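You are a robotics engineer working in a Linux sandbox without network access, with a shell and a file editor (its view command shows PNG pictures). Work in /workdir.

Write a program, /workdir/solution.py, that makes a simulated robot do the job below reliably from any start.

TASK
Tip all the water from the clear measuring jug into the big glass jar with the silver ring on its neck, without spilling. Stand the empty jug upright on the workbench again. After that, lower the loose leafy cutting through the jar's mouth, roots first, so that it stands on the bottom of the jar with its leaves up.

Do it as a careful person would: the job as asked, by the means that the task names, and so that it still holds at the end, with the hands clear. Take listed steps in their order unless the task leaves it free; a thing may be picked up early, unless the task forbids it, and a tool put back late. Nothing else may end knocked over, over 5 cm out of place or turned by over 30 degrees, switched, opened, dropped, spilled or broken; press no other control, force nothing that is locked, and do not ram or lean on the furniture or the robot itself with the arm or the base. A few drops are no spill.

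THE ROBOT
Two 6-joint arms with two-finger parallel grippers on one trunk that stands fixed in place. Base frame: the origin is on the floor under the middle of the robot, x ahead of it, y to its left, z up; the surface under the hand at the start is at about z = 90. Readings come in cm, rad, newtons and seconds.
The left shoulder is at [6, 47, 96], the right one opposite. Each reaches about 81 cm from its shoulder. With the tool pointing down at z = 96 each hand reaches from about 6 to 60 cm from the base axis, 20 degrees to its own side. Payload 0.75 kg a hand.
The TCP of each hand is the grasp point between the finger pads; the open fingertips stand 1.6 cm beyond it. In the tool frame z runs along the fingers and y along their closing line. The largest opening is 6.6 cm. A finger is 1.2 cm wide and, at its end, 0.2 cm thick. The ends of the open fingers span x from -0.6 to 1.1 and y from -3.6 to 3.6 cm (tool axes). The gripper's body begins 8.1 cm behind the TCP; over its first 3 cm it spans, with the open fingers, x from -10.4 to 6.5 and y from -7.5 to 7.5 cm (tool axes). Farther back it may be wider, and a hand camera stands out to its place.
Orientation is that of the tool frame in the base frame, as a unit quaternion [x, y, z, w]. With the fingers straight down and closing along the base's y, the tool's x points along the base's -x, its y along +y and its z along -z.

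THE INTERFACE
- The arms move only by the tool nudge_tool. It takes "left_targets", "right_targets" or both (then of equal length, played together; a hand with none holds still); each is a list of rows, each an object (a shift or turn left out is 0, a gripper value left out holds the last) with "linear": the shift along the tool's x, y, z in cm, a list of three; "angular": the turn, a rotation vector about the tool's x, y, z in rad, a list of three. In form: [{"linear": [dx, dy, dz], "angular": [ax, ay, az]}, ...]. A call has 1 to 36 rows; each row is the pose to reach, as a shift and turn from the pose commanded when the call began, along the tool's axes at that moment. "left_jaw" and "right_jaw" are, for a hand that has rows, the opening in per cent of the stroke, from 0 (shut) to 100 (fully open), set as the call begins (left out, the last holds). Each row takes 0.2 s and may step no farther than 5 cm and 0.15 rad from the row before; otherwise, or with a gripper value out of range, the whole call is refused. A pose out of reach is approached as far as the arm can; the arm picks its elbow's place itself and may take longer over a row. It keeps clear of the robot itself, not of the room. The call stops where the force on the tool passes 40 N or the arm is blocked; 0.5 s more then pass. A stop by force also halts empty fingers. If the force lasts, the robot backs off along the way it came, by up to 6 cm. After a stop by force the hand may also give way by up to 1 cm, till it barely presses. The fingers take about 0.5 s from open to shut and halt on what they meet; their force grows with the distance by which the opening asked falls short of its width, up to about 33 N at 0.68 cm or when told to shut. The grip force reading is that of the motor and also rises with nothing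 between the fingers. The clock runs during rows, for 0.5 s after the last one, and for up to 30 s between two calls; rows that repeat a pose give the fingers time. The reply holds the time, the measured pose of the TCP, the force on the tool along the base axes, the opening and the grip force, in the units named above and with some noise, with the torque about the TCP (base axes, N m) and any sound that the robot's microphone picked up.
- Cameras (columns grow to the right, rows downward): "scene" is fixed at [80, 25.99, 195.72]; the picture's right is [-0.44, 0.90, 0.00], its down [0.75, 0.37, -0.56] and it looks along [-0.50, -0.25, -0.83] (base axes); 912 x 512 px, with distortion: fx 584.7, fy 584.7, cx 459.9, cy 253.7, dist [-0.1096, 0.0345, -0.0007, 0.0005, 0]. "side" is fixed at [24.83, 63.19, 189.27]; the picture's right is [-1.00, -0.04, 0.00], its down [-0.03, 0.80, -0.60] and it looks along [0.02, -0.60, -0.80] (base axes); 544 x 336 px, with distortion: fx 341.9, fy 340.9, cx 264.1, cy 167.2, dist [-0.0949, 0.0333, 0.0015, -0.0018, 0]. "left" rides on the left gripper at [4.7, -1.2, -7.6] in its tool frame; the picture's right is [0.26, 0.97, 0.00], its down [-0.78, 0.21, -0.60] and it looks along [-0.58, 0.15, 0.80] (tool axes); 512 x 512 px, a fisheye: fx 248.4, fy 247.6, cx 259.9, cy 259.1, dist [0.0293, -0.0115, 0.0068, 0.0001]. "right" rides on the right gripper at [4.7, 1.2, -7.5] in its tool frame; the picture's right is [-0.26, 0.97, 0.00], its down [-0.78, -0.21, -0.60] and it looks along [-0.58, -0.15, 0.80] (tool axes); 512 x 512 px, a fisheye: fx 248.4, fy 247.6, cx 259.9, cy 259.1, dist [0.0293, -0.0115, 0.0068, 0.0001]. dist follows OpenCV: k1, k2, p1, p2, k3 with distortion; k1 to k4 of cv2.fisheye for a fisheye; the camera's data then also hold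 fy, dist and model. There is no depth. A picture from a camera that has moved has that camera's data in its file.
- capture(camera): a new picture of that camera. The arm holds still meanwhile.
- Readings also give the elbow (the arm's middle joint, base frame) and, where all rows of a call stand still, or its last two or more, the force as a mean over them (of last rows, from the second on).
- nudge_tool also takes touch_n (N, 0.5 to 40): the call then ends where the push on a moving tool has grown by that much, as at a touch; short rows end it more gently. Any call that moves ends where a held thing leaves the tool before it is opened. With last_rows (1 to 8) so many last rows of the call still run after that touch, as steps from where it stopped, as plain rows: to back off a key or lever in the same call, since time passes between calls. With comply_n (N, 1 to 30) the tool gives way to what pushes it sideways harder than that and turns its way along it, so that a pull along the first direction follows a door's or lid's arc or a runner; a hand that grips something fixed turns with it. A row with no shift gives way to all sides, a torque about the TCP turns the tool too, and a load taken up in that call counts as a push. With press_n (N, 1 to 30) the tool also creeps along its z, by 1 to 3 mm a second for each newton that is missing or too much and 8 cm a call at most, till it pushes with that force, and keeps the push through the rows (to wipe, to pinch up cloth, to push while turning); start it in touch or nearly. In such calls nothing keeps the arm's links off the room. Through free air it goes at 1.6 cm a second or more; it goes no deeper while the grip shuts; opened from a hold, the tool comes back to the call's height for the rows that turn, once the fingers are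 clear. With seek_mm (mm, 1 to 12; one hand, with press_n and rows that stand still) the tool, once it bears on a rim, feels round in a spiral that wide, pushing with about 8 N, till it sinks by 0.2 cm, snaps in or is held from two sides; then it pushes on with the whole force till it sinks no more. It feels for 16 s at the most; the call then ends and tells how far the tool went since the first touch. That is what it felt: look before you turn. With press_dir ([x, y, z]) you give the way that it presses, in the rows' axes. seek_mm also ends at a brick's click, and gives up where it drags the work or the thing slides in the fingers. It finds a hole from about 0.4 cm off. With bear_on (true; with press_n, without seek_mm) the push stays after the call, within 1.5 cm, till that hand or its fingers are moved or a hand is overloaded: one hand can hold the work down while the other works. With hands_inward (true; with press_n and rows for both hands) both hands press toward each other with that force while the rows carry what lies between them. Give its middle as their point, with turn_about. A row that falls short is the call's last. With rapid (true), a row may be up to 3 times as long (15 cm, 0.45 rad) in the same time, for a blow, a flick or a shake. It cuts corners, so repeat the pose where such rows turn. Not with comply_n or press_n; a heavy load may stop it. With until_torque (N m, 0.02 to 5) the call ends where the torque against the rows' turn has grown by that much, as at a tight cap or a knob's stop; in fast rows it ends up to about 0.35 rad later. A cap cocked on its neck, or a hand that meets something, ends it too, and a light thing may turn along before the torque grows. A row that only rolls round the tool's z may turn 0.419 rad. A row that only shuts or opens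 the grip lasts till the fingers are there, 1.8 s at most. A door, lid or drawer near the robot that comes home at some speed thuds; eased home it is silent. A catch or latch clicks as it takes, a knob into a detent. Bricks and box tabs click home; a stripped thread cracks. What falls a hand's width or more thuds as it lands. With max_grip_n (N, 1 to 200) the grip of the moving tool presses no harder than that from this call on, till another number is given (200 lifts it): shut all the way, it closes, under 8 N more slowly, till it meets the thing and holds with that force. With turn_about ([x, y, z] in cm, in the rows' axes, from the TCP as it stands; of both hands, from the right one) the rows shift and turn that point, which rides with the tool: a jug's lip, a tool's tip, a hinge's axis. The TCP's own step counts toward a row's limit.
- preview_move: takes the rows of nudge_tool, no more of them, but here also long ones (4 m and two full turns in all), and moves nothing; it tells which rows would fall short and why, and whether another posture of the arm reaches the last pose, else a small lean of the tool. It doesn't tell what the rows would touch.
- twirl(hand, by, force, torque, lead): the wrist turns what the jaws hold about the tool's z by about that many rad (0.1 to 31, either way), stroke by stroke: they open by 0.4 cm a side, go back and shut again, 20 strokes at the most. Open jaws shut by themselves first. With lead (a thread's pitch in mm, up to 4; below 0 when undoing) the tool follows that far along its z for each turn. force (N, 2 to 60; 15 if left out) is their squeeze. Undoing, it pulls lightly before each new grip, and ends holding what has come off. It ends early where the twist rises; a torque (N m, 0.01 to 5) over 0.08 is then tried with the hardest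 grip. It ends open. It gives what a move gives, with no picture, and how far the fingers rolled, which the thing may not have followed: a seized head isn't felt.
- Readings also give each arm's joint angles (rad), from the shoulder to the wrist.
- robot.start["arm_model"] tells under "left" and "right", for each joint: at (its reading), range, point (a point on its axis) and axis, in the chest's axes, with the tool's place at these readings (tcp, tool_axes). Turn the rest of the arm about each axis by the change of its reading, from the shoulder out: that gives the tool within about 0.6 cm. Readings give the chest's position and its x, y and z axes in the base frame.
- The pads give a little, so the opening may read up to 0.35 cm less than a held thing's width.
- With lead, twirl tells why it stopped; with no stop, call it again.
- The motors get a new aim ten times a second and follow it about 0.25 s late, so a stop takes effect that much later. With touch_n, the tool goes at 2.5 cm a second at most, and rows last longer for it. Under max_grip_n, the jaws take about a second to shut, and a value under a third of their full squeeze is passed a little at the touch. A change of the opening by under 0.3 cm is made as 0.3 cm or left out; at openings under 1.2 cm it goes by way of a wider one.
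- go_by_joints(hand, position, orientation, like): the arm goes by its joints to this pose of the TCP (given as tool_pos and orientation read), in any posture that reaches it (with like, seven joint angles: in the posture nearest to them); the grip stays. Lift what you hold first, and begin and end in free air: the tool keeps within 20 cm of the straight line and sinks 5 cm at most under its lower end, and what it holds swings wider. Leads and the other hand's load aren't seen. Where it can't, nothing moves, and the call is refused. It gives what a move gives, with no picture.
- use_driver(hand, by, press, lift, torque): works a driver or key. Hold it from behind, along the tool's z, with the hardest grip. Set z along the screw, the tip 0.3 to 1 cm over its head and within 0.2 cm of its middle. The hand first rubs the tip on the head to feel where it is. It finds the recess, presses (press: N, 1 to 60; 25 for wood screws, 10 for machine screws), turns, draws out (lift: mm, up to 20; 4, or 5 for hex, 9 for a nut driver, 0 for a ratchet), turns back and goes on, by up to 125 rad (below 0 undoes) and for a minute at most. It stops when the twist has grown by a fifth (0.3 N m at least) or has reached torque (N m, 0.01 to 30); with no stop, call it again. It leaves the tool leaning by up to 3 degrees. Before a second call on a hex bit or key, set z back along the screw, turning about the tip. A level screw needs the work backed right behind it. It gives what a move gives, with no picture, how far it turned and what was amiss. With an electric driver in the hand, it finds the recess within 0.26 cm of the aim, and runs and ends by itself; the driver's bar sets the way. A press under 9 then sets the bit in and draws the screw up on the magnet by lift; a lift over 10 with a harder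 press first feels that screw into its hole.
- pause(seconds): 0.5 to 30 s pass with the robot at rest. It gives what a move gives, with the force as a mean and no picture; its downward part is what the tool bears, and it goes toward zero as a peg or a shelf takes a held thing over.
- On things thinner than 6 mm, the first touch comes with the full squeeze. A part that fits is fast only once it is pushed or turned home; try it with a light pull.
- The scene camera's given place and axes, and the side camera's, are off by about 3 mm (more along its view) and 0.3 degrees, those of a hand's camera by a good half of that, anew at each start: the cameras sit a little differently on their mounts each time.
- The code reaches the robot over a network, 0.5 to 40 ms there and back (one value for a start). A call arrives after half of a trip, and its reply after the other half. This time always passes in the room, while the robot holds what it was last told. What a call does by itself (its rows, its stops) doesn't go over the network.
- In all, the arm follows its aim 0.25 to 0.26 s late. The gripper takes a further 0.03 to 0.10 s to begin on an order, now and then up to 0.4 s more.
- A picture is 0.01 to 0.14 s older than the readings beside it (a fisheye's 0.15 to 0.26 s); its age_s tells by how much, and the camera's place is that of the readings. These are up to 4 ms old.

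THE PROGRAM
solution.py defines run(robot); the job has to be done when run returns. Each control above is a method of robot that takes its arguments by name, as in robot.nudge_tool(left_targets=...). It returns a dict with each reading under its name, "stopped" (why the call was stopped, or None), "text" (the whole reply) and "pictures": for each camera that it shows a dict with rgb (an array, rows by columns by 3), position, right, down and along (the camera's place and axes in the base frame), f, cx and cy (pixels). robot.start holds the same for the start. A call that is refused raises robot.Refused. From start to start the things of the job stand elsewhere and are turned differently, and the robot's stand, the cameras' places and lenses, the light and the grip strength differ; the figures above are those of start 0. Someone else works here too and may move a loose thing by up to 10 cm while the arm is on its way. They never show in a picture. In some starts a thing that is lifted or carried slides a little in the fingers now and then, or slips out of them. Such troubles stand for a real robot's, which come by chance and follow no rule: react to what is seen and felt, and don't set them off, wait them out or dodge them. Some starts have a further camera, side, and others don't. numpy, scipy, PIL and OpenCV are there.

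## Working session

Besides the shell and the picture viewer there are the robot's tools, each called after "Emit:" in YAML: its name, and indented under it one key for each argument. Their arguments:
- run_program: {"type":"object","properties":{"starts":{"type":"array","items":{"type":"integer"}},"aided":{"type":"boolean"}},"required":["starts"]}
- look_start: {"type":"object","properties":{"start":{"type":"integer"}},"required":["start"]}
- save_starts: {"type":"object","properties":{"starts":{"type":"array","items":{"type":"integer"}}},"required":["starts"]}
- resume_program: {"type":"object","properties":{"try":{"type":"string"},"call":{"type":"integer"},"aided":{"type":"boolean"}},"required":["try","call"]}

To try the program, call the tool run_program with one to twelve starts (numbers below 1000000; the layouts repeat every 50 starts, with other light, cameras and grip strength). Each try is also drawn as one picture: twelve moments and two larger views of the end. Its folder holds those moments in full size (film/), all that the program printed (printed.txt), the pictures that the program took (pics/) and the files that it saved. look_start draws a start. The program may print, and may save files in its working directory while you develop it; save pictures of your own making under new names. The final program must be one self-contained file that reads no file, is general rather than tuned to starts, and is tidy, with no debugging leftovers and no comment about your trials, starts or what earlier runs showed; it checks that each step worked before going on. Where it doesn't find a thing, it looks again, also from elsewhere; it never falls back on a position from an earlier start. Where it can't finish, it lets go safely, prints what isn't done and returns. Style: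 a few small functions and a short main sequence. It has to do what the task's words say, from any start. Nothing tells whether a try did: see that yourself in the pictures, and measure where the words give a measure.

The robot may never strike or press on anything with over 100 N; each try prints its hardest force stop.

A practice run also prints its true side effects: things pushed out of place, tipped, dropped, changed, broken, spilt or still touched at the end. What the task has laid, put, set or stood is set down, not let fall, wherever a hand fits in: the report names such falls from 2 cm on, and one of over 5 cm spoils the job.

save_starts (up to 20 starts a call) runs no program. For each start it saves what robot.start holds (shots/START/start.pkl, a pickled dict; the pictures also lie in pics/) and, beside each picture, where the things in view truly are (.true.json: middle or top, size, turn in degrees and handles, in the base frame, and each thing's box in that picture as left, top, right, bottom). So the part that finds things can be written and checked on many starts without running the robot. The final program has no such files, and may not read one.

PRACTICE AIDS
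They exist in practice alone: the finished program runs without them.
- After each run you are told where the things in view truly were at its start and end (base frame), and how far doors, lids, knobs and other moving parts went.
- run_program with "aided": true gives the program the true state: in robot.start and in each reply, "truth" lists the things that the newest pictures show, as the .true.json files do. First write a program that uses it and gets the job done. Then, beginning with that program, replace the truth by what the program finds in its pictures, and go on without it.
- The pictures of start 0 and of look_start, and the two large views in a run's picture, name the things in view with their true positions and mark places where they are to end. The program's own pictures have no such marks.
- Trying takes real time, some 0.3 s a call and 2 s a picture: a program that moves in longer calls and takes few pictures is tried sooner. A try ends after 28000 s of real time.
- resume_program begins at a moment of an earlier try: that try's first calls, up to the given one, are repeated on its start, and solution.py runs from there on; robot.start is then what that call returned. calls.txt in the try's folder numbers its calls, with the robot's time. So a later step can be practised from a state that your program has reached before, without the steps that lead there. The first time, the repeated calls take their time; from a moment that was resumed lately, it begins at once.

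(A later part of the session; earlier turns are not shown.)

Emit:
run_program:
  starts: [26,29,6,0,1,9]
  aided: true

```text
start 26: the program crashed; ended at 12 s after 8 calls; force stops 0; side effects: none; picture: runs/014_start26/film.png
truly, at the start (base frame, cm): measuring jug middle [44.5, 25.8, 97.2], turned -176.0 degrees; big mason jar middle [55.9, -3.5, 98.7], turned -79.0 degrees; workbench top top [73.5, -23.0, 90.0], turned -90.0 degrees; pothos cutting middle [55.5, -21.0, 103.9], turned -71.0 degrees; mason jar top [55.9, -3.5, 90.4], turned -79.0 degrees; bottle opener middle [50.5, 55.4, 90.6], turned -146.0 degrees; case clip middle [62.8, 57.1, 91.3], turned to -0.0 degrees (shut 0.0, open 90.0); pliers middle [66.4, -49.1, 90.8], turned -90.0 degrees
truly, at the end (base frame, cm): measuring jug middle [44.5, 25.8, 97.2], turned -176.0 degrees; big mason jar middle [55.9, -3.5, 98.7], turned -79.0 degrees; workbench top top [73.5, -23.0, 90.0], turned -90.0 degrees; pothos cutting middle [55.5, -21.0, 103.9], turned -71.0 degrees; mason jar top [55.9, -3.5, 90.4], turned -79.0 degrees
truly, parts that move: case clip turns from 0 (shut) to 90 (open) degrees: -0 at the start, -0 to -0 on the way, -0 at the end
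Traceback (most recent call last):
  File "solution.py", line 1187, in run
    t = time.time(); spy = Spy(robot); _run(spy); say('end', spy.n, 't', spy.t, 'real', round(time.time() - t), [(t['centre'], t['yaw'], t['tilt']) for t in spy.T.values()])
                                       ~~~~^^^^^
  File "solution.py", line 1107, in run
    while steps and attempt(steps[0], scene):
                    ~~~~~~~^^^^^^^^^^^^^^^^^
  File "solution.py", line 1094, in attempt
    if succeeds(step, scene):
       ~~~~~~~~^^^^^^^^^^^^^
  File "solution.py", line 1084, in succeeds
    step(scene)
    ~~~~^^^^^^^
  File "solution.py", line 1013, in pour
    survey(scene, [JAR, JUG, CUTTING])
    ~~~~~~^^^^^^^^^^^^^^^^^^^^^^^^^^^^
  File "solution.py", line 878, in survey
    things = [thing for thing in things if not scene.find(pictures, thing)]
                                               ~~~~~~~~~~^^^^^^^^^^^^^^^^^
  File "solution.py", line 673, in find
    return len(best.cameras(thing)) > 1 and best.evidence(thing) > 1.2 and best.keep()
                                                                           ~~~~~~~~~^^
  File "solution.py", line 1167, in keep
    jar, tj = look.frames[JAR].pose()[:3, 3], tpose(s.T, JAR)[:3, 3]
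              ~~~~~~~~~~~^^^^^
KeyError: <<run_path>.Thing object at 0x7fb463bd7890>

start 29: the program ran to its end; ended at 461 s after 271 calls; force stops 0; side effects: none; picture: runs/014_start29/film.png
truly, at the start (base frame, cm): measuring jug middle [38.4, 14.1, 97.2], turned -59.0 degrees; big mason jar middle [39.7, -3.8, 98.7], turned 81.0 degrees; workbench top top [63.5, -23.0, 90.0], turned -90.0 degrees; pothos cutting middle [43.9, -18.5, 103.9], turned 171.0 degrees; mason jar top [39.7, -3.8, 90.4], turned 81.0 degrees; bottle opener middle [40.5, 55.4, 90.6], turned -146.0 degrees; case clip middle [52.8, 57.1, 91.3], turned to -0.0 degrees (shut 0.0, open 90.0); pliers middle [56.4, -49.1, 90.8], turned -90.0 degrees; second drone motor middle [56.7, -31.2, 91.9], turned to -0.0 degrees (shut 0.0, open 360.0); 9 mm heat-shrink tube middle [61.2, 52.9, 90.6], turned -90.0 degrees; 9 mm heat-shrink tube middle [61.1, 53.9, 90.6], turned -90.0 degrees; 9 mm heat-shrink tube middle [61.1, 54.9, 90.6], turned -90.0 degrees; 9 mm heat-shrink tube middle [61.2, 55.9, 90.6], turned -90.0 degrees; 9 mm heat-shrink tube middle [61.2, 56.9, 90.6], turned -90.0 degrees; 9 mm heat-shrink tube middle [61.2, 57.9, 90.6], turned -90.0 degrees; 9 mm heat-shrink tube middle [61.1, 59.6, 90.6], turned -90.0 degrees
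truly, at the end (base frame, cm): measuring jug middle [37.5, 14.4, 97.2], turned -96.0 degrees; big mason jar middle [39.7, -3.8, 98.7], turned 81.0 degrees; workbench top top [63.5, -23.0, 90.0], turned -90.0 degrees; pothos cutting middle [41.1, 1.2, 104.3], turned -130.0 degrees; mason jar top [39.7, -3.8, 90.4], turned 81.0 degrees; jar ring middle [39.7, -3.8, 106.6], turned 81.0 degrees; bottle opener middle [40.5, 55.4, 90.6], turned -146.0 degrees
truly, parts that move: case clip turns from 0 (shut) to 90 (open) degrees: -0 at the start, -0 to -0 on the way, -0 at the end; second drone motor turns from 0 (shut) to 360 (open) degrees: -0 at the start, -0 to -0 on the way, -0 at the end; key ring turns from -5 (shut) to 150 (open) degrees: -0.5 at the start, -0.5 to -0.5 on the way, -0.5 at the end; kitchen scale tare button slides from 0 (shut) to 2 (open) mm: -0 at the start, -0 to -0 on the way, -0 at the end; second drone motor turns from 0 (shut) to 360 (open) degrees: -0 at the start, -0 to -0 on the way, -0 at the end; second drone motor turns from 0 (shut) to 360 (open) degrees: -0 at the start, -0 to -0 on the way, -0 at the end
pour: the jug is not where it was

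start 6: the program ran to its end; ended at 324 s after 215 calls; force stops 0; side effects: none; picture: runs/014_start6/film.png
truly, at the start (base frame, cm): measuring jug middle [44.2, 21.7, 97.2], turned -69.0 degrees; big mason jar middle [36.7, -2.8, 98.7], turned 142.0 degrees; workbench top top [63.5, -23.0, 90.0], turned -90.0 degrees; pothos cutting middle [42.9, -19.8, 103.9], turned 170.0 degrees; mason jar top [36.7, -2.8, 90.4], turned 142.0 degrees; bottle opener middle [40.5, 55.4, 90.6], turned -146.0 degrees; key ring middle [43.7, 57.5, 90.3], turned to -0.5 degrees (shut -5.0, open 150.0); case clip middle [52.8, 57.1, 91.3], turned to -0.0 degrees (shut 0.0, open 90.0); pliers middle [56.4, -49.1, 90.8], turned -90.0 degrees; second drone motor middle [56.7, -31.2, 91.9], turned to -0.0 degrees (shut 0.0, open 360.0); 9 mm heat-shrink tube middle [61.2, 52.9, 90.6], turned -90.0 degrees; 9 mm heat-shrink tube middle [61.1, 53.9, 90.6], turned -90.0 degrees; 9 mm heat-shrink tube middle [61.1, 54.9, 90.6], turned -90.0 degrees; 9 mm heat-shrink tube middle [61.2, 55.9, 90.6], turned -90.0 degrees; 9 mm heat-shrink tube middle [61.2, 56.9, 90.6], turned -90.0 degrees; 9 mm heat-shrink tube middle [61.2, 57.9, 90.6], turned -90.0 degrees
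truly, at the end (base frame, cm): measuring jug middle [44.7, 21.5, 97.2], turned -70.0 degrees; big mason jar middle [36.7, -2.8, 98.7], turned 142.0 degrees; workbench top top [63.5, -23.0, 90.0], turned -90.0 degrees; pothos cutting middle [40.9, 0.2, 104.3], turned -171.0 degrees; mason jar top [36.7, -2.8, 90.4], turned 142.0 degrees; jar ring middle [36.7, -2.8, 106.6], turned 142.0 degrees
truly, parts that move: key ring turns from -5 (shut) to 150 (open) degrees: -0.5 at the start, -0.5 to -0.5 on the way, -0.5 at the end; case clip turns from 0 (shut) to 90 (open) degrees: -0 at the start, -0 to -0 on the way, -0 at the end; second drone motor turns from 0 (shut) to 360 (open) degrees: -0 at the start, -0 to -0 on the way, -0 at the end; kitchen scale tare button slides from 0 (shut) to 2 (open) mm: -0 at the start, -0 to -0 on the way, -0 at the end; second drone motor turns from 0 (shut) to 360 (open) degrees: -0 at the start, -0 to -0 on the way, -0 at the end; second drone motor turns from 0 (shut) to 360 (open) degrees: -0 at the start, -0 to -0 on the way, -0 at the end

start 0: the program ran to its end; ended at 311 s after 209 calls; force stops 0; side effects: none; picture: runs/014_start0/film.png
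truly, at the start (base frame, cm): measuring jug middle [28.3, 35.7, 97.2], turned 92.0 degrees; big mason jar middle [38.8, 9.8, 98.7], turned 108.0 degrees; workbench top top [58.5, -18.0, 90.0], turned -90.0 degrees; pothos cutting middle [30.7, -32.5, 103.9], turned 47.0 degrees; mason jar top [38.8, 9.8, 90.4], turned 108.0 degrees; bottle opener middle [35.5, 60.4, 90.6], turned -146.0 degrees; 4 mm heat-shrink tube middle [50.8, 57.6, 90.7], turned -90.0 degrees; 4 mm heat-shrink tube middle [51.0, 57.4, 90.4], turned -90.0 degrees; key ring middle [38.7, 62.5, 90.3], turned to -0.5 degrees (shut -5.0, open 150.0); 4 mm heat-shrink tube middle [51.0, 58.1, 90.7], turned -90.0 degrees; 4 mm heat-shrink tube middle [51.1, 58.5, 90.7], turned -90.0 degrees; 4 mm heat-shrink tube middle [51.0, 58.9, 90.7], turned -90.0 degrees; 9 mm heat-shrink tube middle [56.2, 57.9, 90.6], turned -90.0 degrees; 9 mm heat-shrink tube middle [56.1, 58.9, 90.6], turned -90.0 degrees; kitchen scale tare button middle [53.9, 31.5, 91.9], slid to -0.0 (shut 0.0, open 0.2); 9 mm heat-shrink tube middle [56.1, 59.9, 90.6], turned -90.0 degrees
truly, at the end (base frame, cm): measuring jug middle [30.1, 33.0, 97.2], turned 80.0 degrees; big mason jar middle [38.8, 9.8, 98.7], turned 108.0 degrees; workbench top top [58.5, -18.0, 90.0], turned -90.0 degrees; pothos cutting middle [38.9, 4.9, 104.3], turned 67.0 degrees; mason jar top [38.8, 9.8, 90.4], turned 108.0 degrees; jar ring middle [38.8, 9.8, 106.6], turned 108.0 degrees; pliers middle [51.4, -44.1, 90.8], turned -90.0 degrees
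truly, parts that move: key ring turns from -5 (shut) to 150 (open) degrees: -0.5 at the start, -0.5 to -0.5 on the way, -0.5 at the end; kitchen scale tare button slides from 0 (shut) to 2 (open) mm: -0 at the start, -0 to -0 on the way, -0 at the end; second drone motor turns from 0 (shut) to 360 (open) degrees: -0 at the start, -0 to -0 on the way, -0 at the end; case clip turns from 0 (shut) to 90 (open) degrees: -0 at the start, -0 to -0 on the way, -0 at the end; heat-shrink case lid turns from 0 (shut) to 100 (open) degrees: -0 at the start, -0 to -0 on the way, -0 at the end; second drone motor turns from 0 (shut) to 360 (open) degrees: -0 at the start, -0 to -0 on the way, -0 at the end; second drone motor turns from 0 (shut) to 360 (open) degrees: -0 at the start, -0 to -0 on the way, -0 at the end

start 1: the program ran to its end; ended at 405 s after 232 calls; force stops 0; side effects: none; picture: runs/014_start1/film.png
truly, at the start (base frame, cm): measuring jug middle [47.0, 29.2, 97.2], turned -170.0 degrees; big mason jar middle [48.1, -4.6, 98.7], turned 85.0 degrees; workbench top top [68.5, -28.0, 90.0], turned -90.0 degrees; pothos cutting middle [43.4, -24.0, 103.9], turned -78.0 degrees; mason jar top [48.1, -4.6, 90.4], turned 85.0 degrees; bottle opener middle [45.5, 50.4, 90.6], turned -146.0 degrees; case clip middle [57.8, 52.1, 91.3], turned to -0.0 degrees (shut 0.0, open 90.0); pliers middle [61.4, -54.1, 90.8], turned -90.0 degrees; second drone motor middle [61.7, -36.2, 91.9], turned to -0.0 degrees (shut 0.0, open 360.0); 9 mm heat-shrink tube middle [66.1, 48.9, 90.6], turned -90.0 degrees; 9 mm heat-shrink tube middle [66.1, 49.9, 90.6], turned -90.0 degrees; 9 mm heat-shrink tube middle [66.2, 47.9, 90.6], turned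 -90.0 degrees; 9 mm heat-shrink tube middle [66.2, 50.9, 90.6], turned -90.0 degrees; 9 mm heat-shrink tube middle [66.2, 51.9, 90.6], turned -90.0 degrees; 9 mm heat-shrink tube middle [66.2, 52.9, 90.6], turned -90.0 degrees; 9 mm heat-shrink tube middle [66.1, 54.6, 90.6], turned -90.0 degrees
truly, at the end (base frame, cm): measuring jug middle [46.9, 29.5, 97.2], turned -169.0 degrees; big mason jar middle [48.1, -4.6, 98.7], turned 85.0 degrees; workbench top top [68.5, -28.0, 90.0], turned -90.0 degrees; pothos cutting middle [46.6, -0.4, 104.3], turned -96.0 degrees; mason jar top [48.1, -4.6, 90.4], turned 85.0 degrees; bottle opener middle [45.5, 50.4, 90.6], turned -146.0 degrees
truly, parts that move: case clip turns from 0 (shut) to 90 (open) degrees: -0 at the start, -0 to -0 on the way, -0 at the end; second drone motor turns from 0 (shut) to 360 (open) degrees: -0 at the start, -0 to -0 on the way, -0 at the end; key ring turns from -5 (shut) to 150 (open) degrees: -0.5 at the start, -0.5 to -0.5 on the way, -0.5 at the end; kitchen scale tare button slides from 0 (shut) to 2 (open) mm: -0 at the start, -0 to -0 on the way, -0 at the end; second drone motor turns from 0 (shut) to 360 (open) degrees: -0 at the start, -0 to -0 on the way, -0 at the end; second drone motor turns from 0 (shut) to 360 (open) degrees: -0 at the start, -0 to -0 on the way, -0 at the end; second drone motor turns from 0 (shut) to 360 (open) degrees: -0 at the start, -0 to -0 on the way, -0 at the end; second drone motor turns from 0 (shut) to 360 (open) degrees: -0 at the start, -0 to -0 on the way, -0 at the end
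pour: the jug is not where it was

start 9: the program ran to its end; ended at 396 s after 247 calls; force stops 0; side effects: none; picture: runs/014_start9/film.png
truly, at the start (base frame, cm): measuring jug middle [37.1, 33.8, 97.2], turned -5.0 degrees; big mason jar middle [42.6, 18.0, 98.7], turned -31.0 degrees; workbench top top [58.5, -13.0, 90.0], turned -90.0 degrees; pothos cutting middle [31.6, -17.2, 103.9], turned -80.0 degrees; mason jar top [42.6, 18.0, 90.4], turned -31.0 degrees; bottle opener middle [35.5, 65.4, 90.6], turned -146.0 degrees; jar ring middle [42.6, 18.0, 106.6], turned -31.0 degrees; key ring middle [38.7, 67.5, 90.3], turned to -0.5 degrees (shut -5.0, open 150.0); pliers middle [51.4, -39.1, 90.8], turned -90.0 degrees; kitchen scale tare button middle [53.9, 36.5, 91.9], slid to -0.0 (shut 0.0, open 0.2); case clip middle [47.8, 67.1, 91.3], turned to -0.0 degrees (shut 0.0, open 90.0); 4 mm heat-shrink tube middle [51.1, 63.5, 90.7], turned -90.0 degrees; 4 mm heat-shrink tube middle [51.0, 63.9, 90.7], turned -90.0 degrees; 4 mm heat-shrink tube middle [51.1, 64.3, 90.7], turned -90.0 degrees; sponge middle [58.0, -48.5, 91.6]; 4 mm heat-shrink tube middle [51.0, 64.7, 90.7], turned -90.0 degrees
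truly, at the end (base frame, cm): measuring jug middle [37.6, 33.1, 97.2], turned -4.0 degrees; big mason jar middle [42.6, 18.0, 98.7], turned -31.0 degrees; workbench top top [58.5, -13.0, 90.0], turned -90.0 degrees; pothos cutting middle [37.8, 18.4, 104.3], turned -28.0 degrees; jar ring middle [42.6, 18.0, 106.6], turned -31.0 degrees; pliers middle [51.4, -39.1, 90.8], turned -90.0 degrees; kitchen scale tare button middle [53.9, 36.5, 91.9], slid to -0.0 (shut 0.0, open 0.2)
truly, parts that move: key ring turns from -5 (shut) to 150 (open) degrees: -0.5 at the start, -0.5 to -0.5 on the way, -0.5 at the end; kitchen scale tare button slides from 0 (shut) to 2 (open) mm: -0 at the start, -0 to -0 on the way, -0 at the end; case clip turns from 0 (shut) to 90 (open) degrees: -0 at the start, -0 to -0 on the way, -0 at the end; second drone motor turns from 0 (shut) to 360 (open) degrees: -0 at the start, -0 to -0 on the way, -0 at the end; battery tin latch turns from 0 (shut) to 100 (open) degrees: -0 at the start, -0 to -0 on the way, -0 at the end; second drone motor turns from 0 (shut) to 360 (open) degrees: -0 at the start, -0 to -0 on the way, -0 at the end; second drone motor turns from 0 (shut) to 360 (open) degrees: -0 at the start, -0 to -0 on the way, -0 at the end; second drone motor turns from 0 (shut) to 360 (open) degrees: -0 at the start, -0 to -0 on the way, -0 at the end
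```

```bash
cd /workdir; cat runs/014_start26/log.txt | cut -c1-260; echo; cat runs/014_start29/log.txt | cut -c1-300
```

```text
0 n8 t12 pour>survey jar/s:0.91*1.0 jar/l:0.90*1.0 jar/r:0.62*1.0 ev 4.8 | err [ 0.35  0.03  0.   -0.08] jar [0.35 0.03] b [ 0.2 -0.   0.1  0.5  1.3 -3.7] [-0.2 -0.7 -0.1  3.7 -1.9  4.7]
0 n8 t12 pour>survey jar/s:0.91*1.0 jar/l:0.91*1.0 jar/r:0.58*1.0 jug/s:0.96*1.0 jug/l:0.76*1.0 jug/r:0.10*1.0 ev 2.8 | err [ 0.    0.25 -0.01  0.39] jar [0.39 0.05] b [ 0.2  0.   0.4  0.   1.1 -3.2] [-0.1 -0.6 -0.   3.8 -2.2  4.9]
0 n8 t12 pour>survey jar/s:0.91*1.0 jar/l:0.91*1.0 jar/r:0.61*1.0 cut/s:0.89*0.5 cut/l:0.72*1.0 cut/r:1.00*1.0 ev 3.5 | err [-0.34  0.16 -0.04 -0.71] jar [ 0.29 -0.35] b [ 0.2  0.   0.3  0.2  0.9 -3.2] [ 0.  -0.6  0.1  3.8  0.2  3.7]
  plan jug 0.0 0
  plan jug 0.36 ('left', array([ 9.1,  0. , 12.4]), 60, -94)
1 n14 t48 pour>fetch>turn_round>grip jar/s:0.90*1.0 jar/r:0.66*1.0 jug/s:0.97*0.9 jug/l:0.56*0.5 jug/r:0.14*1.0 ev 1.7 | err [ 0.4   0.29 -0.01 -0.44] jar [ 0.64 -0.21] b [ 0.1  0.2  0.  -0.2 -0.2 -3.2] [-0.1 -0.6  0.   4.1 -1.7  5.4]
2 n19 t52 pour>fetch>turn_round>grip jar/s:0.90*1.0 jar/l:0.00*0.1 jar/r:0.63*1.0 jug/s:0.93*0.8 jug/l:0.47*0.4 jug/r:0.13*0.9 ev 0.9 | err [0.33 0.39 0.01 0.96] jar [ 0.71 -0.06] b [-0.  -0.5  0.1  3.7 -2.   6. ]
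3 n23 t54 let_go jar/s:0.90*1.0 jar/l:0.00*0.1 jar/r:0.63*1.0 ev 3.0 | err [0.69 0.04 0.   0.07] jar [0.69 0.04] b [ 0.  -0.5  0.1  3.6 -2.1  6. ]
3 n23 t54 let_go jar/s:0.89*1.0 jar/l:0.00*0.1 jar/r:0.51*1.0 cut/s:0.91*0.5 cut/r:1.00*1.0 ev 2.2 | err [-0.44  0.07 -0.03 -1.03] jar [ 0.35 -0.27] b [ 0.1 -0.6  0.2  3.8  0.2  3.9]
4 n28 t89 pour>survey jar/s:0.91*1.0 jar/l:0.85*1.0 jar/r:0.52*1.0 ev 4.5 | err [0.54 0.1  0.   0.2 ] jar [0.54 0.1 ] b [ 0.3  0.   0.1  0.6  1.2 -3.9] [-0.1 -0.6  0.1  4.1 -1.9  5. ]
4 n28 t89 pour>survey jar/s:0.91*1.0 jar/l:0.84*1.0 jar/r:0.59*1.0 jug/s:0.97*1.0 jug/l:0.72*1.0 jug/r:0.56*1.0 ev 3.2 | err [ 0.04 -0.13 -0.02 -0.78] jar [ 0.02 -0.09] b [ 0.  -0.1  0.4  0.9  0.8 -3.6] [ 0.1 -0.8  0.2  3.8 -0.   2.8]
4 n28 t89 pour>survey jar/s:0.91*1.0 jar/l:0.85*1.0 jar/r:0.59*1.0 cut/s:0.89*0.5 cut/l:0.68*1.0 cut/r:1.00*1.0 ev 3.4 | err [-0.22  0.2  -0.04 -0.49] jar [ 0.19 -0.36] b [ 0.1 -0.   0.4  0.2  0.8 -3.1] [-0.  -0.7  0.1  3.5  0.4  3.7]
  plan jug 0.0 0
  plan jug 0.23 ('left', array([ 9.1,  0. , 12.4]), 60, -95)
5 n34 t125 pour>fetch>turn_round>grip jar/s:0.90*1.0 jar/l:0.00*0.1 jar/r:0.55*1.0 jug/s:0.94*0.9 jug/l:0.50*0.5 jug/r:0.12*1.0 ev 1.6 | err [ 0.45  0.17  0.01 -0.44] jar [ 0.58 -0.27] b [-0.   0.1  0.2 -0.6 -1.1 -3.7] [-0.2 -0.7  0.1  3.7 -1.7  5.7]
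6 n39 t129 pour>fetch>turn_round>grip jar/s:0.90*1.0 jar/l:0.00*0.1 jar/r:0.56*1.0 jug/s:0.92*0.8 jug/l:0.55*0.4 jug/r:0.16*0.9 ev 1.2 | err [ 0.27  0.19 -0.    0.13] jar [ 0.49 -0.08] b [ 0.   0.2  0.  -0.5  0.3 -3.1] [-0.1 -0.5  0.1  3.5 -2.1  5.6]
7 n49 t138 pour>fetch>turn_round>grip jar/s:0.90*1.0 jar/r:0.56*1.0 jug/s:0.96*0.8 jug/l:0.57*0.4 jug/r:0.18*0.8 ev 1.3 | err [ 0.34  0.25  0.   -0.  ] jar [ 0.58 -0.13] b [ 0.1  0.2 -0.1 -0.1  0.5 -3.5] [ 0.  -0.5  0.1  3.5 -2.1  5.8]
  !! moved 52 measuring jug [38.4, 14.1, 97.2] -59.0 -> [38.6, 14.4, 97.3] -60.0 tilt 0
8 n64 t160 pour>fetch>turn_round>survey jar/s:0.91*1.0 jar/l:0.90*1.0 jar/r:0.64*1.0 jug/s:0.91*1.0 jug/l:0.72*1.0 jug/r:0.73*1.0 ev 3.6 | err [ 0.28  0.13 -0.05  0.23] jar [ 0.1  -0.31] b [ 0.1  0.1  0.4  0.3  0.7 -3.1] [ 0.1 -0.6 -0.2  3.2  0.3  3.9]
  plan jug 0.64 ('left', array([ 9.5 , -0.6 ,  9.44]), 35, -152)
9 n71 t183 pour>fetch>grip jar/s:0.90*1.0 jar/r:0.64*1.0 jug/s:0.86*0.7 jug/l:0.86*0.6 jug/r:0.68*0.9 ev 2.0 | err [ 0.72  0.17 -0.03 -0.29] jar [ 0.09 -0.56] b [-0.3 -0.2 -0.2  2.9  1.3 -1.3] [ 0.1 -0.7  0.   3.5  0.4  3.5]
10 n77 t188 pour>fetch>grip jar/s:0.90*1.0 jar/r:0.65*1.0 jug/s:0.81*0.7 jug/l:0.90*0.5 jug/r:0.65*0.8 ev 1.9 | err [ 0.76  0.48 -0.   -0.11] jar [ 0.44 -0.62] b [ 0.  -0.4 -0.3  5.   0.6  0.8] [ 0.2 -0.8  0.1  3.9  0.4  3.6]
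11 n82 t191 pour>fetch>grip jar/s:0.91*1.0 jar/r:0.54*1.0 jug/s:0.79*0.7 jug/l:0.82*0.5 jug/r:0.10*0.7 ev 1.1 | err [ 0.45  0.48  0.02 -0.26] jar [ 0.46 -0.4 ] b [-0.  -0.3 -0.2  3.9 -0.6  0.2] [-0.  -0.6  0.   3.6 -1.8  5.4]
12 n90 t200 pour>fetch jar/s:0.91*1.0 jar/l:0.97*0.4 jar/r:0.47*1.0 jug/s:0.74*0.5 jug/l:0.68*0.3 jug/r:0.48*0.6 ev 0.5 | tilt 6 true [-3.04 27.47 18.68] err [-0.   -0.7   0.74] was [ 1.26 -1.33  1.83] rot [ 1.  2. -2.] w 0.9 b [-0.3 -0.3 -0.4  1.3 -0.  -0.2]
  plan jug 0.65 ('left', array([ 9.78, -0.03,  9.76]), 35, -148)
13 n97 t211 pour>fetch jar/s:0.91*1.0 jar/l:0.58*0.6 jar/r:0.84*1.0 jug/s:0.72*0.5 jug/l:0.62*0.3 jug/r:0.70*0.5 ev 1.0 | tilt 6 true [-3.12 27.51 18.92] err [ 0.1  -0.24  0.07] was [ 0.09 -0.45  0.7 ] rot [-2. -0. -0.] w 0.9 b [-0.4 -0.3 -0.   0.9  0.4 -2.9]
14 n102 t217 pour>fetch jar/s:0.92*1.0 jar/r:1.00*1.0 jug/s:0.81*0.7 jug/l:0.72*0.3 jug/r:0.82*1.0 ev 2.2 | tilt 5 true [-13.19  16.26  21.43] err [ 0.74 -0.53 -0.16] was [ 0.45 -0.37  0.32] rot [-5. -0. -1.] w 0.87 b [-0.1 -0.3  0.2  1.2  0.8 -2.4]
15 n107 t222 pour>fetch jar/s:0.92*1.0 jar/l:0.00*0.1 jar/r:1.00*1.0 jug/s:0.79*0.7 jug/l:0.80*0.3 jug/r:0.82*0.6 ev 1.6 | tilt 9 true [-7.14 -3.75 20.02] err [-0.23  0.16  0.03] was [-0.3  -0.56  0.35] rot [-0. -1.  1.] w 0.87 b [ 0.   0.1  0.4 -1.2  1.5 -4.5]
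16 n114 t229 pour jar/s:0.84*1.0 jar/l:0.00*0.1 jar/r:1.00*1.0 jug/s:0.84*0.8 jug/l:0.79*0.2 jug/r:0.70*0.6 ev 1.8 | tilt 20 true [-5.45 -3.9  20.77] err [-0.11 -0.17 -0.02] was [-0.11  0.17 -0.05] rot [-1. -1.  1.] w 0.87 b [ 0.3 -0.1  0.4  2.1  0.6 -2.5]
17 n121 t236 pour jar/s:0.85*1.0 jar/l:0.00*0.2 jar/r:0.93*1.0 jug/s:0.63*0.8 jug/l:0.92*0.2 jug/r:0.77*0.8 ev 1.4 | tilt 34 true [-3.94 -1.15 21.08] err [-0.42  0.01  0.13] was [ 0.44 -0.73  0.3 ] rot [-4.  0.  2.] w 0.81 b [ 0.3 -0.3  0.3  2.4  1.  -0.9]
18 n128 t243 pour jar/s:0.67*1.0 jar/r:0.85*1.0 jug/s:0.60*0.8 jug/l:0.80*0.2 jug/r:0.66*0.9 ev 1.1 | tilt 46 true [-1.05 -1.42 20.69] err [-0.21 -0.04  0.29] was [-0.85  0.29  0.24] rot [-1.  0.  0.] w 0.81 b [ 0.4 -0.   0.3  0.6  0.3 -2.4]
19 n135 t251 pour jar/s:0.13*0.7 jar/l:0.00*0.2 jar/r:0.75*1.0 jug/s:0.82*0.7 jug/l:0.86*0.2 jug/r:0.65*0.8 ev 1.2 | tilt 58 true [-0.54 -0.72 20.75] err [-0.27 -0.52  0.72] was [-0.99 -0.77  0.22] rot [ 3.  4. -1.] w 0.81 b [ 0.6  0.3  0.6 -0.5 -0.5  2.3]
20 n142 t262 pour jar/s:0.27*0.9 jar/l:0.00*0.1 jar/r:0.63*1.0 jug/s:0.51*0.7 jug/l:0.88*0.2 jug/r:0.60*0.8 ev 1.2 | tilt 75 true [-0.76  0.28 19.98] err [-0.31  0.28  0.32] was [-0.2  -0.2   0.41] rot [-1.  4.  0.] w 0.78 b [ 0.6  0.4  0.5 -0.7  0.1 -0. ]
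21 n149 t271 pour jar/s:0.53*1.0 jar/l:0.00*0.1 jar/r:0.57*1.0 jug/s:0.60*0.8 jug/l:0.81*0.2 jug/r:0.61*0.9 ev 1.3 | tilt 83 true [ 0.68 -1.33 20.07] err [-0.17  0.05  0.5 ] was [-1.2   0.54 -0.22] rot [ 0.  3. -0.] w 0.62 b [ 0.6 -0.1  0.3  0.   0.7  1.1]
22 n158 t286 pour jar/s:0.44*1.0 jar/l:0.00*0.1 jar/r:0.68*1.0 jug/s:0.69*0.8 jug/l:0.62*0.2 jug/r:0.53*0.8 ev 1.3 | tilt 104 true [-0.72 -0.31 19.55] err [-0.18 -0.13  0.11] was [-0.38  0.18  0.15] rot [-0.  2. -2.] w 0.62 b [ 0.1 -0.   0.3 -1.3 -0.8  0.3]
23 n170 t311 stand_jug>set_down jar/s:0.91*1.0 jar/r:0.90*1.0 jug/s:0.79*0.6 jug/l:0.76*0.2 jug/r:0.57*0.8 ev 1.5 | tilt 3 true [-1.91 26.46 16.14] err [ 0.36 -0.26 -0.01] was [0.57 0.05 0.53] rot [-2.  1. -1.] w 0.62 b [ 0.2 -0.4  0.5 -0.1 -0.2 -1.5]
24 n184 t337 stand_jug jar/s:0.91*1.0 jar/l:0.83*1.0 jar/r:0.63*1.0 jug/s:0.93*1.0 jug/l:0.66*0.9 jug/r:0.74*1.0 ev 3.3 | err [ 0.28  0.15 -0.04 -0.15] jar [ 0.02 -0.31] b [ 0.1 -0.2  0.2 -0.3  1.  -2.9] [-0.2 -1.1  0.4  2.5  0.2  3.5]
25 n188 t340 plant>survey jar/s:0.90*1.0 jar/l:0.89*1.0 jar/r:0.56*1.0 ev 4.6 | err [0.39 0.32 0.   0.03] jar [0.39 0.32] b [ 0.2 -0.3  0.1  0.5  1.4 -4.3] [-0.4 -1.   0.3  3.4 -2.3  4.6]
25 n188 t340 plant>survey jar/s:0.91*1.0 jar/l:0.90*1.0 jar/r:0.65*1.0 cut/s:0.95*0.5 cut/l:0.70*1.0 cut/r:0.99*1.0 ev 3.5 | err [-0.5  -0.09 -0.06 -0.93] jar [ 0.37 -0.2 ] b [ 0.2 -0.1  0.2  0.2  1.  -3.6] [-0.1 -0.8  0.2  3.6  0.   3.6]
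  plan cutting 0.57 ('right', array([-0.1 , -0.55, 21.  ]), 12, -170)
26 n195 t366 plant>fetch>grip jar/s:0.90*1.0 jar/l:0.89*1.0 jar/r:0.41*0.8 cut/s:0.94*0.5 cut/l:0.69*1.0 cut/r:1.00*0.6 ev 2.8 | err [-0.67  0.21 -0.05 -1.21] jar [ 0.56 -0.52] b [ 0.2 -0.   0.2 -0.   0.9 -3.5] [-0.6  1.1 -0.  -4.9 -1.6  2. ]
27 n201 t372 plant>fetch>grip jar/s:0.95*1.0 jar/l:0.88*1.0 jar/r:0.52*0.4 cut/s:0.95*0.5 cut/l:0.70*1.0 cut/r:1.00*0.5 ev 2.4 | err [-0.73  0.16 -0.02 -1.31] jar [ 0.64 -0.55] b [ 0.2  0.   0.2  0.1  0.9 -3.6] [-0.7  1.2 -0.2 -5.3 -2.9  1.9]
28 n206 t375 plant>fetch>grip jar/s:0.96*1.0 jar/l:0.88*1.0 jar/r:0.38*0.4 cut/s:0.97*0.4 cut/l:0.66*1.0 cut/r:1.00*0.5 ev 2.4 | err [-0.84  0.15 -0.04 -1.14] jar [ 0.74 -0.53] b [ 0.2  0.1  0.1 -0.1  0.9 -3.6] [-0.6  1.3 -0.5 -5.  -1.8  1.8]
29 n214 t384 plant>fetch jar/s:1.00*0.9 jar/l:0.90*1.0 cut/s:0.94*0.4 cut/l:0.56*0.9 cut/r:0.99*0.4 ev 1.9 | tilt 2 true [ -0.36 -14.79   6.96] err [-0.01  0.11 -0.28] was [-0.46 -0.67 -0.41] rot [ 0.  0. -1.] w 0.0 b [-0.7  1.3 -0.6 -4.6 -2.1  1.7]
  plan cutting 0.89 ('right', array([-0.43, -0.59, 21.03]), 14, -133)
30 n221 t396 plant>fetch jar/s:1.00*0.8 jar/l:1.00*1.0 cut/s:0.90*0.4 cut/l:0.91*0.9 cut/r:1.00*0.4 ev 2.4 | tilt 3 true [ -0.17 -14.63   7.3 ] err [ 0.19  0.22 -0.15] was [ 0.03 -0.19 -0.22] rot [-1.  0. -1.] w 0.0 b [-0.7  1.5 -0.7 -5.1 -1.8  2.2]
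31 n226 t402 plant>fetch jar/s:0.91*1.0 jar/l:1.00*1.0 cut/s:0.00*0.1 cut/l:0.93*0.6 cut/r:0.95*0.4 ev 1.2 | tilt 1 true [ 0.98 -7.38 20.53] err [-0.17 -0.28 -0.31] was [-1.24  0.36 -0.36] rot [ 0.  1. -0.] w 0.0 b [-0.6  0.8 -0.6 -3.  -1.3  1.3]
32 n231 t407 plant>fetch jar/s:0.71*1.0 jar/l:0.98*1.0 cut/s:0.93*0.6 cut/l:0.90*0.7 cut/r:1.00*0.4 ev 2.2 | tilt 3 true [ 1.34 -0.92 19.46] err [-0.37  0.02 -0.31] was [-0.76  0.57  0.24] rot [-1.  1.  0.] w 0.0 b [-0.1  0.3 -0.2 -0.9  0.8  2.1]
33 n240 t416 plant jar/s:0.66*1.0 jar/l:0.94*1.0 cut/s:0.90*0.6 cut/l:0.83*0.7 cut/r:0.97*0.4 ev 2.1 | tilt 1 true [ 0.53  0.   19.49] err [-0.52 -0.17 -0.15] was [-0.59 -0.15 -0.12] rot [-0. -0. -0.] w 0.0 b [-0.   0.3 -0.1 -0.6  1.4  2.1]
34 n248 t425 plant jar/s:0.71*0.9 jar/l:0.99*1.0 cut/s:0.92*0.5 cut/l:0.91*1.0 cut/r:1.00*0.4 ev 2.7 | tilt 2 true [ 0.44 -0.43 13.74] err [-0.14  0.19 -0.5 ] was [-0.9   0.19 -0.2 ] rot [-1.  1.  2.] w 0.0 b [ 0.2 -0.1  0.1  3.7  1.7  2. ]
35 n253 t430 plant jar/s:0.79*0.6 jar/l:0.92*1.0 jar/r:0.60*0.4 cut/s:0.48*0.5 cut/l:0.77*0.9 cut/r:1.00*0.4 ev 1.4 | tilt 3 true [ 0.05 -0.78  7.06] err [-0.06  0.38 -0.29] was [-0.01  0.7   0.08] rot [-1.  1.  4.] w 0.0 b [ 0.4 -0.   0.1  2.7  2.1  1.8]
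36 n258 t434 plant>set_down jar/s:1.00*0.3 jar/l:0.61*0.9 jar/r:0.70*1.0 cut/s:0.81*0.5 cut/l:0.37*0.7 cut/r:0.81*0.4 ev 0.9 | tilt 2 true [-0.03 -0.65  2.28] err [-0.18 -0.16 -0.5 ] was [ 0.26  1.08 -0.08] rot [ 1. -1. -0.] w 0.0 b [ 0.8 -0.1  0.4  3.8  4.2  3.1]
37 n268 t447 plant jar/s:0.91*0.9 jar/l:0.93*1.0 jar/r:0.50*0.8 cut/s:0.75*1.0 cut/l:0.44*0.7 cut/r:0.52*0.6 ev 1.7 | err [-0.37  0.46 -0.4  -1.7 ] jar [ 0.69 -0.1 ] b [-0.2 -0.3  0.5  1.2 -1.2 -2.4] [1.  0.2 0.2 1.5 4.5 2.2]
end 271 t 460.8 real 701 [([37.5, 14.4, 97.2], -96.0, 0), ([39.7, -3.8, 98.7], 81.0, 0), ([41.1, 1.2, 104.3], -130.0, 0)]cat: runs/014_start26/log.txt: No such file or directory
```

```bash
cd /workdir; cat runs/014_start1/log.txt | cut -c1-300 | head -30; cat dev/snap.py
```

```text
0 n8 t12 pour>survey jar/s:1.00*1.0 jar/l:0.91*1.0 jar/r:0.40*1.0 ev 3.8 | err [-0.17 -0.4   0.02 -0.16] jar [-0.17 -0.4 ] b [ 0.3 -0.4  0.1  2.6  2.3  2.8]
0 n8 t12 pour>survey jar/s:1.00*1.0 jar/l:0.90*1.0 jar/r:0.52*1.0 jug/s:0.88*1.0 jug/l:0.61*0.9 jug/r:0.60*1.0 ev 3.3 | err [ 0.49 -0.14 -0.05  0.61] jar [-0.43 -0.15] b [-0.1 -0.4  0.5  2.3  2.4  3.1] [ 0.2 -0.1  0.1  1.   1.8 -3.8]
0 n8 t12 pour>survey jar/s:1.00*1.0 jar/l:0.91*1.0 jar/r:0.55*1.0 cut/s:0.70*1.0 cut/l:0.87*0.9 cut/r:0.90*0.9 ev 3.8 | err [ 0.52 -0.57 -0.01 -1.08] jar [-0.28 -0.51] b [ 0.  -0.4  0.4  2.5  2.2  3. ] [ 0.4 -0.3 -0.1  1.1  2.4 -4. ]
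  plan jug 0.12 ('left', array([ 9.5, -0.6,  9.7]), 5, -169)
1 n14 t50 pour>fetch>grip jar/s:1.00*1.0 jar/l:0.23*0.8 jar/r:0.52*1.0 jug/s:0.88*1.0 jug/l:0.48*0.6 jug/r:0.69*1.0 ev 2.0 | err [ 0.54  0.16 -0.09 -0.18] jar [-0.35 -0.17] b [ 0.2 -0.6  0.8  3.4  2.2 -6.3]
2 n18 t53 let_go jar/s:1.00*1.0 jar/l:0.26*0.8 jar/r:0.52*1.0 jug/s:0.81*1.0 jug/l:0.52*0.6 jug/r:0.68*0.9 ev 2.3 | err [ 0.77  0.16 -0.11  1.5 ] jar [-0.57 -0.24] b [-0.9 -0.4  0.2  3.6 -2.4  3.5] [-0.  -0.6  1.3  3.4  2.  -6.4]
2 n18 t53 let_go jar/s:1.00*1.0 jar/l:0.26*0.8 jar/r:0.49*1.0 cut/s:0.75*1.0 cut/l:0.62*1.0 cut/r:0.89*0.9 ev 3.5 | err [ 0.81 -0.53 -0.01 -1.82] jar [-0.17 -0.67] b [-0.8 -0.3  0.1  2.5 -2.5  2.7] [ 0.1 -0.2  0.8  1.7  2.3 -2.4]
3 n24 t90 pour>survey jar/s:1.00*1.0 jar/l:0.74*1.0 jar/r:0.55*1.0 ev 4.6 | err [-0.44 -1.    0.01  0.21] jar [-0.44 -1.  ] b [ 0.1 -0.4  0.1  3.   2.   3.1] [ 0.2 -0.2  0.5  1.4  2.5 -3.9]
3 n24 t90 pour>survey jar/s:1.00*1.0 jar/l:0.67*1.0 jar/r:0.53*1.0 jug/s:0.85*1.0 jug/l:0.67*1.0 jug/r:0.68*1.0 ev 3.4 | err [ 0.67 -0.03 -0.12  0.65] jar [-0.55 -0.1 ] b [-0.1 -0.5  0.5  2.6  2.2  2.8] [ 0.1 -0.4  1.   3.   1.7 -5.8]
3 n24 t90 pour>survey jar/s:1.00*1.0 jar/l:0.68*1.0 jar/r:0.55*1.0 cut/s:0.70*1.0 cut/l:0.90*0.9 cut/r:0.89*0.9 ev 3.9 | err [ 0.38 -0.55 -0.01 -0.93] jar [-0.31 -0.45] b [ 0.1 -0.5  0.3  2.8  2.2  2.7] [ 0.3 -0.3  0.5  1.5  2.  -4.2]
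  plan jug 0.07 ('left', array([ 9.5, -0.6,  9.7]), 5, -169)
4 n30 t128 pour>fetch>grip jar/s:1.00*1.0 jar/l:0.17*0.8 jar/r:0.54*1.0 jug/s:0.87*1.0 jug/l:0.57*0.6 jug/r:0.70*0.9 ev 2.3 | err [ 0.76  0.15 -0.12  1.29] jar [-0.59 -0.27] b [-0.9 -0.4  0.2  3.5 -2.2  3.8] [ 0.1 -0.6  1.1  3.1  2.  -6.3]
5 n35 t132 pour>fetch>grip jar/s:1.00*1.0 jar/l:0.21*0.9 jar/r:0.57*1.0 jug/s:0.86*1.0 jug/l:0.85*0.4 jug/r:0.70*1.0 ev 2.2 | err [ 0.71  0.08 -0.13 -0.13] jar [-0.52 -0.11] b [-0.9 -0.4  0.1  4.3 -1.5  4.1] [ 0.1 -0.6  1.6  3.8  1.7 -6.8]
6 n41 t137 pour>fetch>grip jar/s:1.00*1.0 jar/l:0.18*0.9 jar/r:0.57*1.0 jug/s:0.84*1.0 jug/l:0.85*0.4 jug/r:0.65*0.9 ev 2.2 | err [ 0.69  0.02 -0.1   0.9 ] jar [-0.56 -0.09] b [-1.  -0.5  0.2  4.2 -0.9  4. ] [ 0.  -0.6  1.8  3.7  1.6 -6.6]
7 n48 t144 pour>fetch jar/s:1.00*1.0 jar/l:-0.04*0.8 jar/r:0.55*1.0 jug/s:0.84*0.9 jug/l:0.54*0.3 jug/r:0.59*0.9 ev 2.1 | tilt 6 true [ 7.7  35.32 17.16] err [-0.08  0.04 -0.32] was [-0.42 -0.04  0.76] rot [-0. -0.  0.] w 0.82 b [-0.4 -0.3  0.2  4.2  1.5  3.4]
  plan jug 0.29 ('left', array([ 9.51, -0.12,  9.81]), 7, -170)
8 n55 t156 pour>fetch jar/s:1.00*1.0 jar/l:0.04*0.8 jar/r:1.00*0.9 jug/s:0.78*0.9 jug/l:0.78*0.2 jug/r:0.76*0.9 ev 2.3 | tilt 6 true [ 7.8  35.34 17.37] err [-0.08  0.2  -0.07] was [-0.31  0.05 -0.07] rot [0. 0. 0.] w 0.82 b [-0.5 -0.2  0.3  2.7  0.7  4.2]
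9 n60 t163 pour>fetch jar/s:1.00*1.0 jar/l:0.16*0.8 jar/r:1.00*1.0 jug/s:0.76*0.9 jug/l:0.82*0.2 jug/r:0.78*1.0 ev 2.3 | tilt 3 true [-11.33  17.96  21.87] err [-0.19 -0.42 -0.45] was [-0.46 -0.3  -0.43] rot [ 1. -0. -2.] w 0.82 b [-0.5  0.   0.2  3.4 -0.3  3.4]
  !! call 61 nudge_tool pour>fetch ['left hand out of reach, approached as far as the arm can: row 8 (row 8: joint 4 at its end (1 is at the shoulder); short by 1.6 cm and 0.017 rad)']
10 n65 t167 pour>fetch jar/s:1.00*1.0 jar/l:0.12*0.8 jar/r:1.00*1.0 jug/s:0.79*0.9 jug/l:0.93*0.2 jug/r:0.70*0.8 ev 2.3 | tilt 6 true [-11.76   9.06  21.31] err [-0.04  0.3  -0.08] was [-0.32 -0.67 -0.65] rot [0. 0. 1.] w 0.82 b [-0.8  0.6  0.2  1.3 -1.5  5. ]
11 n72 t176 pour jar/s:1.00*1.0 jar/l:-0.08*0.3 jar/r:1.00*1.0 jug/s:0.64*0.8 jug/l:0.87*0.2 jug/r:0.58*0.5 ev 1.3 | tilt 23 true [-7.07 -2.45 19.57] err [-0.04 -0.23 -0.16] was [0.8  0.78 0.39] rot [-1. -0. -1.] w 0.82 b [-0.3 -0.2  0.2  3.5 -0.5  4.3]
12 n79 t183 pour jar/s:1.00*1.0 jar/l:0.00*0.5 jar/r:0.99*1.0 jug/s:0.82*0.8 jug/l:0.89*0.2 jug/r:0.59*0.7 ev 1.7 | tilt 34 true [-4.38 -0.58 21.37] err [ 0.09 -0.09 -0.15] was [0.26 0.08 0.47] rot [-3. -0. -0.] w 0.82 b [-0.  -0.1  0.4  2.6  0.7  3.3]
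13 n86 t190 pour jar/s:1.00*1.0 jar/l:0.15*0.6 jar/r:0.97*1.0 jug/s:0.75*0.8 jug/l:0.97*0.2 jug/r:0.70*0.8 ev 1.4 | tilt 45 true [-1.94 -0.11 21.45] err [-0.02  0.03 -0.15] was [ 0.31 -0.27  0.23] rot [-2. -1.  1.] w 0.82 b [ 0.6 -0.   0.3  1.6  3.3  4. ]
14 n93 t198 pour jar/s:0.95*1.0 jar/l:0.74*0.4 jar/r:0.86*1.0 jug/s:0.69*0.8 jug/l:0.78*0.2 jug/r:0.67*0.8 ev 1.0 | tilt 58 true [-0.99 -0.32 20.6 ] err [-0.04  0.14  0.06] was [-0.13 -0.01  0.12] rot [-0. -0. -0.] w 0.82 b [0.6 0.  0.3 1.5 4.  5. ]
15 n100 t208 pour jar/s:0.93*1.0 jar/l:0.01*0.4 jar/r:0.75*1.0 jug/s:0.53*0.7 jug/l:0.88*0.2 jug/r:0.66*0.8 ev 0.8 | tilt 69 true [-0.83  0.03 19.74] err [0.05 0.36 0.02] was [-0.33  0.26  0.3 ] rot [ 0. -1. -1.] w 0.82 b [0.2 0.5 0.5 0.2 2.3 3.9]
16 n107 t218 pour jar/s:0.94*1.0 jar/l:0.53*0.3 jar/r:0.77*1.0 jug/s:0.44*0.6 jug/l:0.93*0.2 jug/r:0.56*0.8 ev 0.4 | tilt 81 true [-0.91 -0.29 19.73] err [0.02 0.1  0.46] was [-0.04 -0.24  0.21] rot [ 1.  1. -1.] w 0.81 b [ 0.2  0.5  0.7 -1.2  2.1  3.8]
17 n116 t231 pour jar/s:0.96*1.0 jar/l:0.45*0.4 jar/r:0.77*1.0 jug/s:0.35*0.5 jug/l:0.90*0.2 jug/r:0.52*0.9 ev 0.5 | tilt 103 true [-0.96  0.07 19.07] err [-0.13 -0.11  0.23] was [-0.02 -0.34  0.75] rot [-1.  1. -2.] w 0.79 b [ 0.2  1.   0.8 -2.7  2.8  4.9]
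18 n128 t264 stand_jug>set_down jar/s:1.00*1.0 jar/l:0.19*0.8 jar/r:1.00*1.0 jug/s:0.84*0.9 jug/l:0.78*0.2 jug/r:0.88*1.0 ev 2.4 | tilt 5 true [ 6.99 33.26 17.71] err [-0.31  1.41 -0.47] was [ 0.46  2.41 -0.81] rot [11. -0.  1.] w 0.79 b [-0.8 -0.3  0.9  1.6 -1.2  2.6]
19 n145 t293 stand_jug jar/s:1.00*1.0 jar/l:0.55*0.9 jar/r:0.38*1.0 jug/s:0.83*1.0 jug/l:0.71*0.6 jug/r:0.67*0.9 ev 2.5 | err [0.07 0.72 0.04 1.52] jar [-0.04 -1.06] b [-0.2 -1.   0.1  2.8 -2.5  1.4] [ 0.2 -0.8  0.3  3.5  2.4 -5.9]
20 n150 t298 plant>survey jar/s:1.00*1.0 jar/l:0.62*0.9 jar/r:0.53*1.0 ev 3.6 | err [ 0.16 -1.    0.02 -1.4 ] jar [ 0.16 -1.  ] b [-0.2 -0.9  0.1  2.4 -2.6  2. ] [ 0.1 -0.4  0.2  2.2  0.5 -2.7]
import glob as _g, pickle, json, sys
for _f in sorted(_g.glob('/workdir/src/[a-z]_*.py')): exec(compile(open(_f).read(),_f,'exec'))
_h=open('/workdir/dev/h.py').read(); exec(_h[:_h.index('def stack')])
BY={t.name:t for t in NAMES}
def snaps(run):
    S=pickle.load(open(f'/workdir/runs/{run}/snaps.pkl','rb'))
    for i,s in enumerate(S): s['run']=run; s['i']=i
    return S
def pic(run,pid):
    f=sorted(_g.glob(f'/workdir/runs/{run}/pics/*_{pid[0]}.png'))[pid[1]]
    p=json.load(open(f[:-3]+'json')); p['rgb']=cv2.imread(f)[...,::-1]; return p
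def restore(s):
    sc=Scene.__new__(Scene); sc.arms={}; sc.places={BY[k]:v for k,v in s['places'].items()}
    for k,d in s['arms'].items():
        a=Arm.__new__(Arm); a.__dict__.update(d); a.side=k; a.held=BY.get(d['held']); sc.arms[k]=a
    P={c:pic(s['run'],i) for c,i in s['pics'].items()}; sc.eye=np.array(P['scene']['position']) if 'scene' in P else None
    return sc,P
def draw(sights,rgb,S=400,pad=12,gain=1.3,box=None,full=False):
    U=np.vstack([s.view.pixels(place(s.local(),s.lines.points)) for s in sights]); U=np.clip(U,0,sights[0].view.size)
    lo,hi=U.min(0),U.max(0); c=(lo+hi)/2; h=(hi-lo).max()/2+pad
    if full: c=sights[0].view.size/2; h=256
    k=S/(2*h); M=np.array([[k,0,-(c[0]-h)*k],[0,k,-(c[1]-h)*k]])
    o=np.clip(cv2.warpAffine(np.ascontiguousarray(rgb[...,::-1]),M,(S,S),flags=cv2.INTER_CUBIC)*float(gain),0,255).astype(np.uint8)
    for s in sights:
        P=place(s.local(),s.lines.points); w=np.zeros(len(P))
        if s.marks: w[s.marks[0]]=s.marks[3]*(1+s.view.trace(s.lines,s.local())[2][s.marks[0]]/4)
        for p,v,ww in zip((s.view.pixels(P)-(c-h))*k,s.view.sees(P),w):
            cv2.circle(o,(int(round(p[0]*16)),int(round(p[1]*16))),14,((0,255,0) if ww>.6 else (0,0,255)) if v else (255,0,0),-1,cv2.LINE_AA,4)
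    if box: a,b=(np.reshape(box,(2,2))-(c-h))*k; cv2.rectangle(o,tuple(int(x) for x in a),tuple(int(x) for x in b),(255,0,255),1)
    return o
def label(o,t): cv2.putText(o,t,(3,14),0,.45,(0,255,255),1,cv2.LINE_AA); return o
def sheet(ims,n,name='a'):
    ims=list(ims)
    while len(ims)%n: ims.append(ims[0]*0)
    cv2.imwrite('/workdir/pics/'+name+'.png',np.vstack([np.hstack(ims[i:i+n]) for i in range(0,len(ims),n)]))
def relook(s,th,truth=False):
    sc,P=restore(s)
    for t in NAMES:
        if t not in sc.places or (truth and not sc.holder(t)): sc.places[t]=tpose(s['T'],t)
    return Look(sc,P,[JAR,th] if th is not JAR else [JAR]),P
def show(run,items,n=4,S=380,**kw):
    SS=snaps(run); ims=[]
    for i,th,cams in items:
        L,P=relook(SS[i],th)
        for c in cams:
            c={'s':'scene','l':'left','r':'right'}[c]; X=[L.sights[th,c]]+([L.sights[JAR,c]] if L.sights[JAR,c].shown>.5 and th is not JAR else [])
            ims.append(label(draw(X,P[c]['rgb'],S,box=SS[i]['box'][c].get(NAMES[th]),**kw),f"{i} {c} "+' '.join(f'{x.support:.2f}' for x in X)))
    sheet(ims,n); return ims
```

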